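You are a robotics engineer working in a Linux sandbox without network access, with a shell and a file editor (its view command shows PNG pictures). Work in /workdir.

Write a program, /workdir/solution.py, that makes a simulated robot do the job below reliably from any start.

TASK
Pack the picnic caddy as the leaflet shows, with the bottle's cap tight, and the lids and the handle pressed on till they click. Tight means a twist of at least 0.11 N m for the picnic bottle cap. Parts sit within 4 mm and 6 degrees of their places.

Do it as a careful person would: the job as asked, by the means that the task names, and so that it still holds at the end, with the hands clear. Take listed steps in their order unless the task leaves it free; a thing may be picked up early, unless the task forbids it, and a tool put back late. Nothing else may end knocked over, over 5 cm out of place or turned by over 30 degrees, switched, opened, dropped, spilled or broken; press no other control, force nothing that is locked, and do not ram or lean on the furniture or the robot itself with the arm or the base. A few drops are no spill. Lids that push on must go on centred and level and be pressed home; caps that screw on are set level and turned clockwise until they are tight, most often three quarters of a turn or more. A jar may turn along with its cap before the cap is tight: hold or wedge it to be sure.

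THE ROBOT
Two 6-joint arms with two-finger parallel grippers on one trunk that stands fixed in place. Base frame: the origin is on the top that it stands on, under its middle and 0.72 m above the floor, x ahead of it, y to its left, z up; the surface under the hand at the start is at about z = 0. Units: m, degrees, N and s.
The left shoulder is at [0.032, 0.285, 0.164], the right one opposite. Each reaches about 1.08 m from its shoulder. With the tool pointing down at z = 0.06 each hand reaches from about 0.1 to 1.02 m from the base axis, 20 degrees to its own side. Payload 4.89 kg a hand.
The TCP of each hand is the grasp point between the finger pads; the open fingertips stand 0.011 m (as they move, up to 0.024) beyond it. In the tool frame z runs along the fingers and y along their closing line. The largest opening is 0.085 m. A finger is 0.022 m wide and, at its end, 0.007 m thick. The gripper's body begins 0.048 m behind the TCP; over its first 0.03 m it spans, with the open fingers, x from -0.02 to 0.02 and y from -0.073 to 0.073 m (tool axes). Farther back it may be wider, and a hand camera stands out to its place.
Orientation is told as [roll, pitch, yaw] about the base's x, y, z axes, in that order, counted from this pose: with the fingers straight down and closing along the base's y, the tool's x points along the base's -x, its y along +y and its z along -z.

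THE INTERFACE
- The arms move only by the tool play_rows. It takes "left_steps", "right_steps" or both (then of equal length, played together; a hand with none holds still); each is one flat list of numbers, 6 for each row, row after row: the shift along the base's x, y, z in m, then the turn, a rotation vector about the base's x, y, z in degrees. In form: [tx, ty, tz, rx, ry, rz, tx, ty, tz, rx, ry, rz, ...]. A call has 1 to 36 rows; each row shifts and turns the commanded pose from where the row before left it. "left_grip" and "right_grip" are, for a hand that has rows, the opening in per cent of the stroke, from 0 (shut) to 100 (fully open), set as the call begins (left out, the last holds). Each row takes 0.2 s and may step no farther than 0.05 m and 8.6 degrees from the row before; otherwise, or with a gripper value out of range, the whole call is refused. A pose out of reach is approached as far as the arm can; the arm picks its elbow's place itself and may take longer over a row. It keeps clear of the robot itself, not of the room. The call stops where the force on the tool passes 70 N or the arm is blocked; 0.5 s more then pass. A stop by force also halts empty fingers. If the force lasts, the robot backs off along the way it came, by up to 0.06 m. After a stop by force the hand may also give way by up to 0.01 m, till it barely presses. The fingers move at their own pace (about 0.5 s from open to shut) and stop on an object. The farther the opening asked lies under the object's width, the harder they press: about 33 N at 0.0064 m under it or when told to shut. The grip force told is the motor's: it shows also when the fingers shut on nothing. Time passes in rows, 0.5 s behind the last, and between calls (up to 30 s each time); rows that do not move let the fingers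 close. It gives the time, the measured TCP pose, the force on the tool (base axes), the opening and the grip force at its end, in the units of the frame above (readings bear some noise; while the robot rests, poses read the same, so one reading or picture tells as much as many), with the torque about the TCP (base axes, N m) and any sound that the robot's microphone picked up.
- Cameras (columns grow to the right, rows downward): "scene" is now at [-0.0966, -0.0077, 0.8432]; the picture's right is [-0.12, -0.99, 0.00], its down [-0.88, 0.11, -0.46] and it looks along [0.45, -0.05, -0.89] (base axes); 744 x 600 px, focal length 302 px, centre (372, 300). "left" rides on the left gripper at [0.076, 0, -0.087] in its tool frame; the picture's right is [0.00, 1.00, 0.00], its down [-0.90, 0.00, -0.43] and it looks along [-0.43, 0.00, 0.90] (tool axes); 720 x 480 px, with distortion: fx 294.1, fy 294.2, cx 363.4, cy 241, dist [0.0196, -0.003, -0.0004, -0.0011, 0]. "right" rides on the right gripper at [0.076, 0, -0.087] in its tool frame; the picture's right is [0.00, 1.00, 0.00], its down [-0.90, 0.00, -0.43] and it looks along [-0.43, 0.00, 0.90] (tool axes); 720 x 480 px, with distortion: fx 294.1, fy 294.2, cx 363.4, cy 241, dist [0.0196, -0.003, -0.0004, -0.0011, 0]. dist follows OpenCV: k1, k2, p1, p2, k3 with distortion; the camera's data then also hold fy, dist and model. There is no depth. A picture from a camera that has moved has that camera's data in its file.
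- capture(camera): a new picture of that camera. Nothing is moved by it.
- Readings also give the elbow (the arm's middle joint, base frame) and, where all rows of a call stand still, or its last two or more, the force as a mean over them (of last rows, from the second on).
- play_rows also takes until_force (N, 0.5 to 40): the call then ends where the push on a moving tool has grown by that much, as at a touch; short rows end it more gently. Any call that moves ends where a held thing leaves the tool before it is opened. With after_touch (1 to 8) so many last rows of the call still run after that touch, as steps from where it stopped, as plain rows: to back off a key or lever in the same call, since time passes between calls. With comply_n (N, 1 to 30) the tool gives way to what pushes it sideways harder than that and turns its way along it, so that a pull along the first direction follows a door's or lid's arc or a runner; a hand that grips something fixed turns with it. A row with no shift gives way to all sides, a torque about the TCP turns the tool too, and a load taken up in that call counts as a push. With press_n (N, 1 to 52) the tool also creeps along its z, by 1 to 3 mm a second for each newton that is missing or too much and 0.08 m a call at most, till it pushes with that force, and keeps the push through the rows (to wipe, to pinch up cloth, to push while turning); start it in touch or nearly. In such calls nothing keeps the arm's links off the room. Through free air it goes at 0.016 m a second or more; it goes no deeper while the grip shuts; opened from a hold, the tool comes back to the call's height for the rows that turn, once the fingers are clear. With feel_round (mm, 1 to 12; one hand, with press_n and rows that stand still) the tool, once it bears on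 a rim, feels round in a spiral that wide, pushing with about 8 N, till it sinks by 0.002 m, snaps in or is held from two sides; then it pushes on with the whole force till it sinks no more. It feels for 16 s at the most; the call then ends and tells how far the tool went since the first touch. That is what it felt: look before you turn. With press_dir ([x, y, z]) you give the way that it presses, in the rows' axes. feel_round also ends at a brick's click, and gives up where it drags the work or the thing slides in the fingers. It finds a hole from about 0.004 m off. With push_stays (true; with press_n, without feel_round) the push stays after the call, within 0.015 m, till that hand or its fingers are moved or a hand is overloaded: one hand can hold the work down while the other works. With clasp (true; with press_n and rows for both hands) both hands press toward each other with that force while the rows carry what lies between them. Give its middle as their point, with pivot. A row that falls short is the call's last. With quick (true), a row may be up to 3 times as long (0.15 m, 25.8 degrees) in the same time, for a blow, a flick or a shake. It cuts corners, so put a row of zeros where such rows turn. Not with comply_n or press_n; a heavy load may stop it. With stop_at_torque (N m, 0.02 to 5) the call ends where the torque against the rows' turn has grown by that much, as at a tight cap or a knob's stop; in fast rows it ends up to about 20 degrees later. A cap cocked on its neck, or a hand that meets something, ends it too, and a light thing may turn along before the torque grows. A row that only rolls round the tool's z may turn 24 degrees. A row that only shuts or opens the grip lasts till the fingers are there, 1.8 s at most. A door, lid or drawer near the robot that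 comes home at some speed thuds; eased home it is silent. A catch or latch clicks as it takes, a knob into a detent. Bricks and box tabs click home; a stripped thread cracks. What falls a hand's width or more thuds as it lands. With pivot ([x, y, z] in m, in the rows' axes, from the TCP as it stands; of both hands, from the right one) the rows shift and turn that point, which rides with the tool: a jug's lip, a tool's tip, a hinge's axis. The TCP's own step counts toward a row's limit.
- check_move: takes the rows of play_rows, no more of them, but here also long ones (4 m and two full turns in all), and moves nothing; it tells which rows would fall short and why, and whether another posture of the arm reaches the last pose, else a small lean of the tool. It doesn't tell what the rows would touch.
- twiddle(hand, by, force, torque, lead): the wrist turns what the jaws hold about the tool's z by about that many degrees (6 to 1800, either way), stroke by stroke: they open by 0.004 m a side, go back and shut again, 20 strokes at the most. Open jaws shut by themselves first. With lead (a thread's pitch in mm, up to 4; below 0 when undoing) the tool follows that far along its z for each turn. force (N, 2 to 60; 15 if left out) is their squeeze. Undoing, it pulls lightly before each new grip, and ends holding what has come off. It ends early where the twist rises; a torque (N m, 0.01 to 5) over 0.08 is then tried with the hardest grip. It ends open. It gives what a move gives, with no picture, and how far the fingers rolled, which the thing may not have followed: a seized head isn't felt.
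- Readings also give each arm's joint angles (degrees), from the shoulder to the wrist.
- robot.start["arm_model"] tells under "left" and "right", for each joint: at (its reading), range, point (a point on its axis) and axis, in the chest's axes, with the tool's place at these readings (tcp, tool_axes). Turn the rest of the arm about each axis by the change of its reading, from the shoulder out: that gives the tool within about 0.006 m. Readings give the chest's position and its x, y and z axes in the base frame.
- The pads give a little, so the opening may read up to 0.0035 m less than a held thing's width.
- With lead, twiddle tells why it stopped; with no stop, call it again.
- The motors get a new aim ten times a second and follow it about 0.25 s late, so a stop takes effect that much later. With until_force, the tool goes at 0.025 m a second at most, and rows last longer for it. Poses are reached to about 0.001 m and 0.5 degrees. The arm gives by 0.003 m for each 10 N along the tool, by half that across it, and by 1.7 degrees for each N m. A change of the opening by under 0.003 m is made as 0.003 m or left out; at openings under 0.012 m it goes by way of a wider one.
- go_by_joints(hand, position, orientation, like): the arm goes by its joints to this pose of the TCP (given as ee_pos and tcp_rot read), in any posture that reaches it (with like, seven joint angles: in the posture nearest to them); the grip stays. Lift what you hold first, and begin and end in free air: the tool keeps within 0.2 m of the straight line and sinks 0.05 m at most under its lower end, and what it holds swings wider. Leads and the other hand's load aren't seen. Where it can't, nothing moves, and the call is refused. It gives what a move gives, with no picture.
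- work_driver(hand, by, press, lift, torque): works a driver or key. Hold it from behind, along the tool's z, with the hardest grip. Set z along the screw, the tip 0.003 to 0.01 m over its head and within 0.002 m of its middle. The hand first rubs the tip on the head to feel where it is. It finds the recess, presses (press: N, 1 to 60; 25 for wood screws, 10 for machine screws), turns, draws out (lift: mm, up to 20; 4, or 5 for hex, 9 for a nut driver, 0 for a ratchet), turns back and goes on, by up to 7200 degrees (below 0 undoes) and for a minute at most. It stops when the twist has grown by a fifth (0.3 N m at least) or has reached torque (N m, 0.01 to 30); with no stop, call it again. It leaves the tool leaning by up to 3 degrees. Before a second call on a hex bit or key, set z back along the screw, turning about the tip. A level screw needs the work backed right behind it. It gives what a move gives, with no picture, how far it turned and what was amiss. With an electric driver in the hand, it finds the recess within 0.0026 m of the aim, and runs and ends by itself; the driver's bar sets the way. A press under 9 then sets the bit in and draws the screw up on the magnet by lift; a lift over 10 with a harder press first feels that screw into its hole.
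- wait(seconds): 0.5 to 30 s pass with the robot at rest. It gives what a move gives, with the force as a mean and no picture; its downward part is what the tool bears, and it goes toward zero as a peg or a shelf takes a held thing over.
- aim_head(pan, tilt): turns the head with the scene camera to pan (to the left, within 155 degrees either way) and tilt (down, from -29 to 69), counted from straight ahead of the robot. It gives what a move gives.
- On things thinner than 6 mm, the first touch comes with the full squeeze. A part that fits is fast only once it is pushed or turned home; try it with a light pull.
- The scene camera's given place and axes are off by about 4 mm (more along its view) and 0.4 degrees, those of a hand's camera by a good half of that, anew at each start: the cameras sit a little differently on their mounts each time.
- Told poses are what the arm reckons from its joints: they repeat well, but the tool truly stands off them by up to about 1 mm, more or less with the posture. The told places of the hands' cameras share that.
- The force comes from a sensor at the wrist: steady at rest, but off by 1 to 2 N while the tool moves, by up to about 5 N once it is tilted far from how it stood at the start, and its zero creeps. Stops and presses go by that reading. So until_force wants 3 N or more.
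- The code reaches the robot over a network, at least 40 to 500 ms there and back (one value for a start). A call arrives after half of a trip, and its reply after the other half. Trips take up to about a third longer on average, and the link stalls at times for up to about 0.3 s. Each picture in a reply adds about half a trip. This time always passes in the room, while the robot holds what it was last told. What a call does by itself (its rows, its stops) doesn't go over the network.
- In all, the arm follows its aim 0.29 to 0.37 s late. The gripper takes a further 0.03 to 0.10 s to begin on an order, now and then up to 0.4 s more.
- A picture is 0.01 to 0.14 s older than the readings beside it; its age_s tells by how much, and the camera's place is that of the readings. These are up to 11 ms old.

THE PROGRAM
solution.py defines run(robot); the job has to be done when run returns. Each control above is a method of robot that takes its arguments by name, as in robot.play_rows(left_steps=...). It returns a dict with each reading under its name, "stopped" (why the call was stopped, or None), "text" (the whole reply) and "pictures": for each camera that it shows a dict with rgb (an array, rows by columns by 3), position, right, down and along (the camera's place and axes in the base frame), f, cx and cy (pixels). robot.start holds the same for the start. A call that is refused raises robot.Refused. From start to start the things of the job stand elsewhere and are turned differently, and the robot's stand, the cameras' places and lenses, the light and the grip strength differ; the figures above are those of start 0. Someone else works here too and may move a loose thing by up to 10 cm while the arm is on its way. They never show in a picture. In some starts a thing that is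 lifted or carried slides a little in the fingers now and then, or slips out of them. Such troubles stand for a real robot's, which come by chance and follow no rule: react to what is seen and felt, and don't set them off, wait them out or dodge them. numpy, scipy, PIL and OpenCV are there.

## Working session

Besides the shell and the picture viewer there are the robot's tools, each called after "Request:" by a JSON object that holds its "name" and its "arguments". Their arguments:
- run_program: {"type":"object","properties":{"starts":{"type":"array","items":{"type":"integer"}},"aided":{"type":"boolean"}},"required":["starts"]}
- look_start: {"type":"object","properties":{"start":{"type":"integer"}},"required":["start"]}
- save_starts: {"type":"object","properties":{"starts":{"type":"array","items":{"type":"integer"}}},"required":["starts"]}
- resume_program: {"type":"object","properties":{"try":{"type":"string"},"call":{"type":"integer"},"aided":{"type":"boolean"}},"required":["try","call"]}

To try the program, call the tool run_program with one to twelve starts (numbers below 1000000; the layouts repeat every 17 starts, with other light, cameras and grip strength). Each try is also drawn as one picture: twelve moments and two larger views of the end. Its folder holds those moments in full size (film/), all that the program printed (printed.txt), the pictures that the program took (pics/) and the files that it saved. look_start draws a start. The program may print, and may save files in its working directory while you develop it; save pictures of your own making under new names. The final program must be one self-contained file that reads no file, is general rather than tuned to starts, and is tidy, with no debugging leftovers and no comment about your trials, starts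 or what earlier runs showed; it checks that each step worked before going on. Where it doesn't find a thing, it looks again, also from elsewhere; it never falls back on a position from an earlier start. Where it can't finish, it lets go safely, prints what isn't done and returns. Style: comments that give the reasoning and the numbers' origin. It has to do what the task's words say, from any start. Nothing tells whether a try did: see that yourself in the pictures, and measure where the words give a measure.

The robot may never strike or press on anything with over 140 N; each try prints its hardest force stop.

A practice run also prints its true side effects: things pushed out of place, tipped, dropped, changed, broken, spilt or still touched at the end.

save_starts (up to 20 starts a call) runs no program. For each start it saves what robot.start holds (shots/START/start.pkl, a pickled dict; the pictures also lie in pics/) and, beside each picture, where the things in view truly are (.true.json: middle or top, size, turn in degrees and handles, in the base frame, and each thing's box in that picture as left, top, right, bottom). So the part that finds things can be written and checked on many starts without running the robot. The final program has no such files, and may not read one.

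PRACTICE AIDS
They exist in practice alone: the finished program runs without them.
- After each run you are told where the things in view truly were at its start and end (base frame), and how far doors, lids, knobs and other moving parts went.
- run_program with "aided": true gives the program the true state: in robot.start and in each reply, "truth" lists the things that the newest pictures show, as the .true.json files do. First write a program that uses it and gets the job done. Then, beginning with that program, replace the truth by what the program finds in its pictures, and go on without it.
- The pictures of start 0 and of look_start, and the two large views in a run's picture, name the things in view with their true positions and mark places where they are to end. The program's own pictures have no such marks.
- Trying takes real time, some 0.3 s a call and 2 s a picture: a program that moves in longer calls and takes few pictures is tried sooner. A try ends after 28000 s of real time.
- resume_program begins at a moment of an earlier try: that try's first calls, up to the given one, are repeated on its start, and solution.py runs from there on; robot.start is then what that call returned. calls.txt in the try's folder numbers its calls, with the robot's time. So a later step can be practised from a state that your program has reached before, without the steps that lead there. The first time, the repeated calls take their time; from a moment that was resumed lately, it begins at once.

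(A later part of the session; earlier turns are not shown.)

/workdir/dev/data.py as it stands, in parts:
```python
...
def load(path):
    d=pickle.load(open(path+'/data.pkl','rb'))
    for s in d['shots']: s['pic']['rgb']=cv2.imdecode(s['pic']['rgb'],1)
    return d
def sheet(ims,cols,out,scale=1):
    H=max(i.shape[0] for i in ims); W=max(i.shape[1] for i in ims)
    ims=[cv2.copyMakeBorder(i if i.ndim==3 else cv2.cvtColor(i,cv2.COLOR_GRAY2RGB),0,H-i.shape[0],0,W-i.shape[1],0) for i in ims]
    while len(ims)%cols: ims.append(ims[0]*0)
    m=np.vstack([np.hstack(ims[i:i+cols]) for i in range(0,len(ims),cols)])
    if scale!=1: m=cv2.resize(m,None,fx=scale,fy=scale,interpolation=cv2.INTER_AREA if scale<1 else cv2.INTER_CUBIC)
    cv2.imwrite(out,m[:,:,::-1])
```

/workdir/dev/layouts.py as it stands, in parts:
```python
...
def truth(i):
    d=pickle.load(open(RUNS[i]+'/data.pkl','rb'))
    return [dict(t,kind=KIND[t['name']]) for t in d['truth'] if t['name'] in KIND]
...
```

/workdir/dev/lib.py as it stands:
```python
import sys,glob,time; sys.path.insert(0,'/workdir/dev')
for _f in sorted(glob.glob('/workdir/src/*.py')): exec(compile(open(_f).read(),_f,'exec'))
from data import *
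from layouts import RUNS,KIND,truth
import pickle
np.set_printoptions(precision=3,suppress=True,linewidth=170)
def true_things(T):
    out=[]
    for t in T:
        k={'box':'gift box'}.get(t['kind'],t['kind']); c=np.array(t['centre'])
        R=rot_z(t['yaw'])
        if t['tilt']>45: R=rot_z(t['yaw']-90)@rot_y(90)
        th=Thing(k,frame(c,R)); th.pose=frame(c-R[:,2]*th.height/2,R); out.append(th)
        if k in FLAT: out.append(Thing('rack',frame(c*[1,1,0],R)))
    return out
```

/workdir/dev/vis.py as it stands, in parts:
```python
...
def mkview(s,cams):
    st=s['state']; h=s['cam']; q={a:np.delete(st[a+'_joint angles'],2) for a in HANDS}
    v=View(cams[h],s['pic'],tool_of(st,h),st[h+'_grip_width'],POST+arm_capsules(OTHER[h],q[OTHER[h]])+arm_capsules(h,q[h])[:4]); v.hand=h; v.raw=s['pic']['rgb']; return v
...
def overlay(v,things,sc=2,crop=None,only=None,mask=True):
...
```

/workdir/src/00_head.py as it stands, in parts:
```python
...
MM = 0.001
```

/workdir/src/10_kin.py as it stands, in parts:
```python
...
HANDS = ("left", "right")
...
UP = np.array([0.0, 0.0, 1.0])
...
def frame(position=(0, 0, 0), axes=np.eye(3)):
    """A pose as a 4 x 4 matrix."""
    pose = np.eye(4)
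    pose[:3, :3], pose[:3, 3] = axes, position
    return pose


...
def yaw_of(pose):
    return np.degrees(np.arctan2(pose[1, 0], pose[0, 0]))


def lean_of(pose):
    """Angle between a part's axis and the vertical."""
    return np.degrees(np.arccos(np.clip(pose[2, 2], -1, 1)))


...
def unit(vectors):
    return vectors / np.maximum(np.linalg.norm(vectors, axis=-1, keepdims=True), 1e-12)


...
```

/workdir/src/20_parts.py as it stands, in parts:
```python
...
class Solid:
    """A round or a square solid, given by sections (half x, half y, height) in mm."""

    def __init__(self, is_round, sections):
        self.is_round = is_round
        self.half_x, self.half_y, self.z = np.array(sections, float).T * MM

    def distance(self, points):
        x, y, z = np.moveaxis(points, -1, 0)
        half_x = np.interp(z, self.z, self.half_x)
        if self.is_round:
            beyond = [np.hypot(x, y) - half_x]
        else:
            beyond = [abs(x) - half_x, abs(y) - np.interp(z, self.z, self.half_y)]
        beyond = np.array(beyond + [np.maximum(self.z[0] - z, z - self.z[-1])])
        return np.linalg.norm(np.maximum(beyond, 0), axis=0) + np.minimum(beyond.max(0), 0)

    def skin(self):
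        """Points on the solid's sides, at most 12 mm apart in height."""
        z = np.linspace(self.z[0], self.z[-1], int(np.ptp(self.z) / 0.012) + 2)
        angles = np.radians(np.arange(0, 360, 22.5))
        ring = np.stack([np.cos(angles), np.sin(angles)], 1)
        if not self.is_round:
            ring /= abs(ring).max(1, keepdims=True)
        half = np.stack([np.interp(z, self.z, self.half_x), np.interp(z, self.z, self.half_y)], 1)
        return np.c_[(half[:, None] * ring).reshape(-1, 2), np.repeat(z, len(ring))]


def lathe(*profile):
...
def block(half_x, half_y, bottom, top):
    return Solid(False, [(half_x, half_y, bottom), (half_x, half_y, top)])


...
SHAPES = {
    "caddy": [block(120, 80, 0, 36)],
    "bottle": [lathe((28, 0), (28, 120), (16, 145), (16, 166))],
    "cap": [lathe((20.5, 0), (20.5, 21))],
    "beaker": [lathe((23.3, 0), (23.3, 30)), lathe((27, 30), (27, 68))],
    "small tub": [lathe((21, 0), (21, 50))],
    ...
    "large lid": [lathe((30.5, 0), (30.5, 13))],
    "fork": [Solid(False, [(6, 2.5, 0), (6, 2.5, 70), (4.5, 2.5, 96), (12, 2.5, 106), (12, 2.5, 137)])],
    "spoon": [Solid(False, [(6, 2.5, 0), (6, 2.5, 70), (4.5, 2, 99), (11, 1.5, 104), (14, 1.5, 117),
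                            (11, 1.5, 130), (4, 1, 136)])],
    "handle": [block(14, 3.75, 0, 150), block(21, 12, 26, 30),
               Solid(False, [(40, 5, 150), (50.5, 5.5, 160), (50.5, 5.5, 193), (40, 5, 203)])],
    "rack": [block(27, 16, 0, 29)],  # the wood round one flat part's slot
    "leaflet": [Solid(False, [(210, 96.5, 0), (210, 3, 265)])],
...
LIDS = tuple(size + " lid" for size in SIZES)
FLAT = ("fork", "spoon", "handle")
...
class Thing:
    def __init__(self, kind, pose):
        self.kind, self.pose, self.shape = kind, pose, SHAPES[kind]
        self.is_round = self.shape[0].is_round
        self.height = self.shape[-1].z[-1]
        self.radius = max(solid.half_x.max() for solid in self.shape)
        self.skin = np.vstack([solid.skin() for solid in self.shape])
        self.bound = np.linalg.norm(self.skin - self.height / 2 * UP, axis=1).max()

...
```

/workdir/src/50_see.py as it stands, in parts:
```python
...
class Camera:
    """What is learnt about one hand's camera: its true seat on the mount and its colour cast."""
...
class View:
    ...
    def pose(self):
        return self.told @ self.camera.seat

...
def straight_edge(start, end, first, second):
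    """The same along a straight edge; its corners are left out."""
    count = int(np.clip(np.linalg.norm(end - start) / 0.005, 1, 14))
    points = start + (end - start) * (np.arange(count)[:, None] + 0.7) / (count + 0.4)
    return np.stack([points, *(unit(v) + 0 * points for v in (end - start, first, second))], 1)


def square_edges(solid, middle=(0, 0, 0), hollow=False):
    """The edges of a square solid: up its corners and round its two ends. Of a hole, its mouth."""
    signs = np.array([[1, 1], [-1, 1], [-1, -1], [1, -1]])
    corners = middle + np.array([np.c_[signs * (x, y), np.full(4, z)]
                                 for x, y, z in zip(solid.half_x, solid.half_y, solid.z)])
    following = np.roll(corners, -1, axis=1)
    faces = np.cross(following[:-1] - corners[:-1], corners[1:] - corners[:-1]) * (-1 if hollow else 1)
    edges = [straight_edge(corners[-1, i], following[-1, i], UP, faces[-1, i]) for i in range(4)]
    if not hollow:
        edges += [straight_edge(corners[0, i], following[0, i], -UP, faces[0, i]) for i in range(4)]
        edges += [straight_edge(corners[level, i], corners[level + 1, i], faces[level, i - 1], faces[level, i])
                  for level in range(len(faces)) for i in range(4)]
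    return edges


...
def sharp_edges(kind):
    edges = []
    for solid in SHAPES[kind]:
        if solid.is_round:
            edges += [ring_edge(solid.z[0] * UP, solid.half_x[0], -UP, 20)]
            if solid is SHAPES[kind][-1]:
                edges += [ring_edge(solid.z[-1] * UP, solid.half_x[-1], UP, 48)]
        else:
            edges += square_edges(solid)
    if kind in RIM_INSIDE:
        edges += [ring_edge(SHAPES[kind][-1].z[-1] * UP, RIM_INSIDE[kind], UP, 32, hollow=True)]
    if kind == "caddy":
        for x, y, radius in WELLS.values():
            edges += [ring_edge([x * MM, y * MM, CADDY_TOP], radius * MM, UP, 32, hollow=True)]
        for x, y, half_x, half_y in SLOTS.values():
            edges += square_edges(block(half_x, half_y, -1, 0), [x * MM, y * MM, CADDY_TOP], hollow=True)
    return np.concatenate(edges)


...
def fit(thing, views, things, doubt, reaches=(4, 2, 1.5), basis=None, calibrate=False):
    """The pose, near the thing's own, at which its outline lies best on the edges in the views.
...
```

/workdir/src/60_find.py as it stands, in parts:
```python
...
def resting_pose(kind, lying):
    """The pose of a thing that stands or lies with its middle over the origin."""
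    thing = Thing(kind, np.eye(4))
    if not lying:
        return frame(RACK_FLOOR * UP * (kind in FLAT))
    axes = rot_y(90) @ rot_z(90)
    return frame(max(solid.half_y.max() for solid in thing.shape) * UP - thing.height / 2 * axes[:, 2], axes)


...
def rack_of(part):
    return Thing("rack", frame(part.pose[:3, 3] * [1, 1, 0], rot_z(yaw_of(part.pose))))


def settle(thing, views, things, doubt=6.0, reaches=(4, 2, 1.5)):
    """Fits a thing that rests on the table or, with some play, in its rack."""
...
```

View /tmp/a.png

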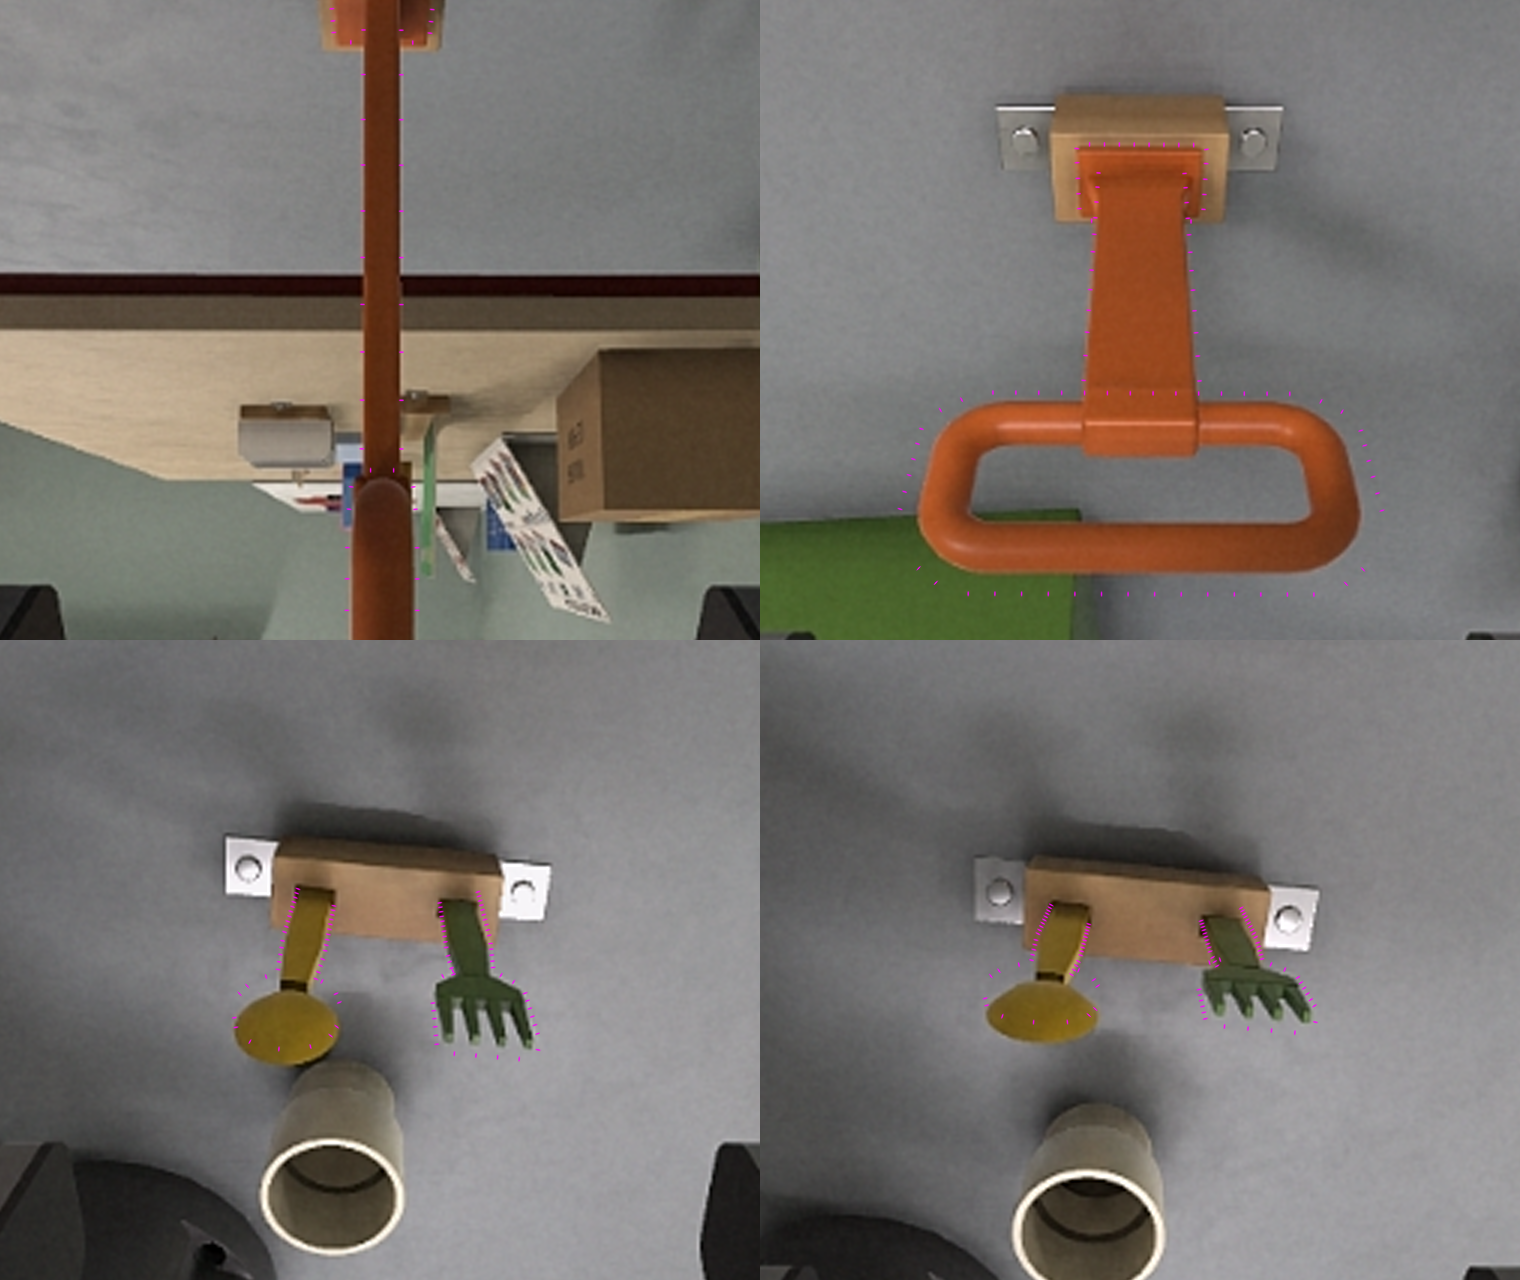

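```bash
cd /workdir && export OMP_NUM_THREADS=1; python - <<'E'
p='src/20_parts.py'; s=open(p).read()
s=s.replace('''    """A round or a square solid, given by sections (half x, half y, height) in mm."""

    def __init__(self, is_round, sections):
        self.is_round = is_round
        self.half_x, self.half_y, self.z = np.array(sections, float).T * MM

    def distance(self, points):
        x, y, z = np.moveaxis(points, -1, 0)
''','''    """A round or a square solid, given by sections (half x, half y, height) and its y, in mm."""

    def __init__(self, is_round, sections, y=0.0):
        self.is_round, self.offset = is_round, np.array([0, y * MM, 0])
        self.half_x, self.half_y, self.z = np.array(sections, float).T * MM

    def distance(self, points):
        x, y, z = np.moveaxis(points - self.offset, -1, 0)
''')
s=s.replace('''        return np.c_[(half[:, None] * ring).reshape(-1, 2), np.repeat(z, len(ring))]

''','''        return np.c_[(half[:, None] * ring).reshape(-1, 2), np.repeat(z, len(ring))] + self.offset


class Loop:
    """A round bar bent to a rectangle with round corners, upright along x. The sizes (mm) are
    those of the bar's middle line, and the bar's radius."""

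    is_round = False

    def __init__(self, half_x, bottom, top, corner, radius):
        self.middle, self.corner, self.radius = (bottom + top) / 2 * MM * UP, corner * MM, radius * MM
        self.inner = np.array([half_x - corner, (top - bottom) / 2 - corner]) * MM
        self.z = np.array([bottom - radius, top + radius]) * MM
        arcs = [self.inner * np.sign([np.cos(angle), np.sin(angle)]) + self.corner * np.array([np.cos(angle), np.sin(angle)])
                for angle in np.radians(np.arange(5, 366, 10))]
        run = np.r_[0, np.cumsum(np.linalg.norm(np.diff(arcs, axis=0), axis=1))]
        x, z = (np.interp(np.arange(40) / 40 * run[-1], run, values) for values in np.transpose(arcs))
        self.line = np.stack([x, 0 * x, z], 1) + self.middle
        self.tangents = unit(np.roll(self.line, -1, axis=0) - np.roll(self.line, 1, axis=0))

    def distance(self, points):
        beyond = abs(points - self.middle)[..., ::2] - self.inner
        aside = np.linalg.norm(np.maximum(beyond, 0), axis=-1) + np.minimum(beyond.max(-1), 0) - self.corner
        return np.hypot(aside, points[..., 1]) - self.radius

    def skin(self):
        across = np.array([0.0, 1.0, 0.0])
        return np.vstack([self.line + self.radius * out for out in (across, -across, np.cross(self.tangents, across))])

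''')
s=s.replace('''    "fork": [Solid(False, [(6, 2.5, 0), (6, 2.5, 70), (4.5, 2.5, 96), (12, 2.5, 106), (12, 2.5, 137)])],
    "spoon": [Solid(False, [(6, 2.5, 0), (6, 2.5, 70), (4.5, 2, 99), (11, 1.5, 104), (14, 1.5, 117),
                            (11, 1.5, 130), (4, 1, 136)])],
    "handle": [block(14, 3.75, 0, 150), block(21, 12, 26, 30),
               Solid(False, [(40, 5, 150), (50.5, 5.5, 160), (50.5, 5.5, 193), (40, 5, 203)])],
''','''    "fork": [Solid(False, [(6, 2.5, 0), (6, 2.5, 70), (4, 2, 94), (12, 2, 104), (12, 1.2, 137)])],
    "spoon": [Solid(False, [(6, 2.5, 0), (6, 2.5, 70), (4, 2, 98)]),
              Solid(False, [(4, 0.5, 98), (11, 0.5, 105), (14, 0.5, 117), (11, 0.5, 130), (4, 0.5, 137)], y=-3)],
    "handle": [block(14, 3.75, 0, 150), block(21, 12, 26, 30), Loop(44, 156, 196.5, 10, 6.25)],
''')
s=s.replace('''        self.radius = max(solid.half_x.max() for solid in self.shape)
        self.skin = np.vstack([solid.skin() for solid in self.shape])
''','''        self.skin = np.vstack([solid.skin() for solid in self.shape])
''')
open(p,'w').write(s)
p='src/50_see.py'; s=open(p).read()
s=s.replace("count = int(np.clip(np.linalg.norm(end - start) / 0.005, 1, 14))","length = np.linalg.norm(end - start)\n    count = int(np.clip(length / 0.005, min(length / 0.0015, 3), 14))")
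s=s.replace("    corners = middle + np.array([np.c_[signs * (x, y), np.full(4, z)]\n                                 for x, y, z in zip(solid.half_x, solid.half_y, solid.z)])",
"    corners = middle + solid.offset + np.array([np.c_[signs * (x, y), np.full(4, z)]\n                                                for x, y, z in zip(solid.half_x, solid.half_y, solid.z)])")
s=s.replace('''        else:
            edges += square_edges(solid)
''','''        elif isinstance(solid, Solid):
            edges += square_edges(solid)
''')
s=s.replace('''    for solid in SHAPES[kind]:
        if solid.is_round:  # a round side has its edge where the line of sight grazes it
''','''    for solid in SHAPES[kind]:  # round sides have their edges where the line of sight grazes them
        if isinstance(solid, Loop):
            line, tangent = (np.tile(values[::step], (2, 1)) for values in (solid.line, solid.tangents))
            across = np.cross(tangent, unit(eyes[:, None] - line)) * np.repeat([1, -1], len(line) // 2)[:, None]
            out = unit(across)
            pieces.append((line + solid.radius * out, tangent + 0 * out, -out, np.linalg.norm(across, axis=-1) > 0.3))
        elif solid.is_round:
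''')
open(p,'w').write(s)
p='src/60_find.py'; s=open(p).read()
s=s.replace("    return frame(max(solid.half_y.max() for solid in thing.shape) * UP - thing.height / 2 * axes[:, 2], axes)","    return frame(-(thing.skin @ axes[2]).min() * UP - thing.height / 2 * axes[:, 2], axes)")
open(p,'w').write(s)
E
grep -n "\.radius" src/*.py | grep -v Loop; cat > /tmp/q.py <<'E'
import sys; sys.path.insert(0,'dev')
from vis import *
from scipy.optimize import minimize
print([(t['kind'],t['size'],t['foot_top_z'],t['tilt']) for t in truth(1) if t['kind'] in FLAT+LIDS+('cap',)])
d=load('runs/007_start1'); S=d['shots']; cams={h:Camera() for h in HANDS}
V=[mkview(s,cams) for s in S[:14]]
T=true_things(truth(1)); C=[t for t in T if t.kind=='caddy'][0]
C.pose,s,n=fit(C,V[:4],T,[3,3,0,0,0,1],(8,5,3,2,1.5,1.5),calibrate=True)
H=[t for t in T if t.kind=='handle'][0]; P0=frame([*H.pose[:2,3],0.005],H.pose[:3,:3])
def sc(p):
    SHAPES['handle']=[block(p[5],p[6],0,p[1]-p[4]),block(21,12,26,30),Loop(*p[:5])]; sharp_edges.cache_clear()
    t=Thing('handle',P0); P,s,n=settle(t,[V[6],V[7]],[],3,(6,3,2,1.5)); sc.P=P; return -s
x=np.array([44,156,196.5,10,6.25,14,3.75]); best=sc(x); print(best)
for st in (1.5,0.7,0.3):
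  for rep in range(2):
    for i in range(7):
        for sg in (1,-1):
            while True:
                y=x.copy(); y[i]+=sg*st*(0.3 if i>=4 else 1); v=sc(y)
                if v<best-1e-3: x,best=y,v
                else: break
print(x,best); sc(x); print(sc.P)
H=Thing('handle',sc.P); ims=[overlay(V[i],[H],3,(H.middle+[0,0,0.01+0.07*(i==6)],700,600),mask=False) for i in (6,7)]
F=[]
for k in ('spoon','fork'):
    t=[t for t in T if t.kind==k][0]; t.pose[2,3]=0.005; t.pose,s,n=settle(t,V[8:10],[],3,(6,3,2,1.5)); print(k,s,n,t.middle,yaw_of(t.pose),lean_of(t.pose)); F.append(t)
ims+=[overlay(V[i],F+[rack_of(t) for t in F],5,(F[0].middle+[0,-0.025,0.01],700,400),mask=False) for i in (8,9)]
sheet(ims,2,'/tmp/a.png')
E
python /tmp/q.py
```

```text
src/20_parts.py:41:        self.middle, self.corner, self.radius = (bottom + top) / 2 * MM * UP, corner * MM, radius * MM
src/20_parts.py:54:        return np.hypot(aside, points[..., 1]) - self.radius
src/20_parts.py:58:        return np.vstack([self.line + self.radius * out for out in (across, -across, np.cross(self.tangents, across))])
src/50_see.py:191:            pieces.append((line + solid.radius * out, tangent + 0 * out, -out, np.linalg.norm(across, axis=-1) > 0.3))
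[('fork', [0.024, 0.005, 0.137], [0.005, 0.142], 2), ('spoon', [0.028, 0.006, 0.136], [0.005, 0.141], 2), ('small lid', [0.049, 0.049, 0.013], [0.0, 0.013], 0), ('medium lid', [0.055, 0.055, 0.013], [0.0, 0.013], 0), ('large lid', [0.061, 0.061, 0.013], [0.0, 0.013], 0), ('cap', [0.041, 0.041, 0.021], [0.0, 0.021], 0), ('handle', [0.101, 0.024, 0.203], [0.006, 0.209], 0)]
-0.5320516663987606
[ 44.   158.3  195.    12.2    5.35  14.     3.3 ] -0.6444405616470311
[[ 0.033  0.999  0.01   0.42 ]
 [-0.999  0.033 -0.003 -0.55 ]
 [-0.004 -0.01   1.     0.005]
 [ 0.     0.     0.     1.   ]]
spoon 0.7408777760467892 130 [ 0.277 -0.504  0.073] -90.16413861040134 1.4271948983770808
fork 0.5254418325934925 101 [ 0.282 -0.556  0.073] -90.36703896178751 0.9880650502899747
```

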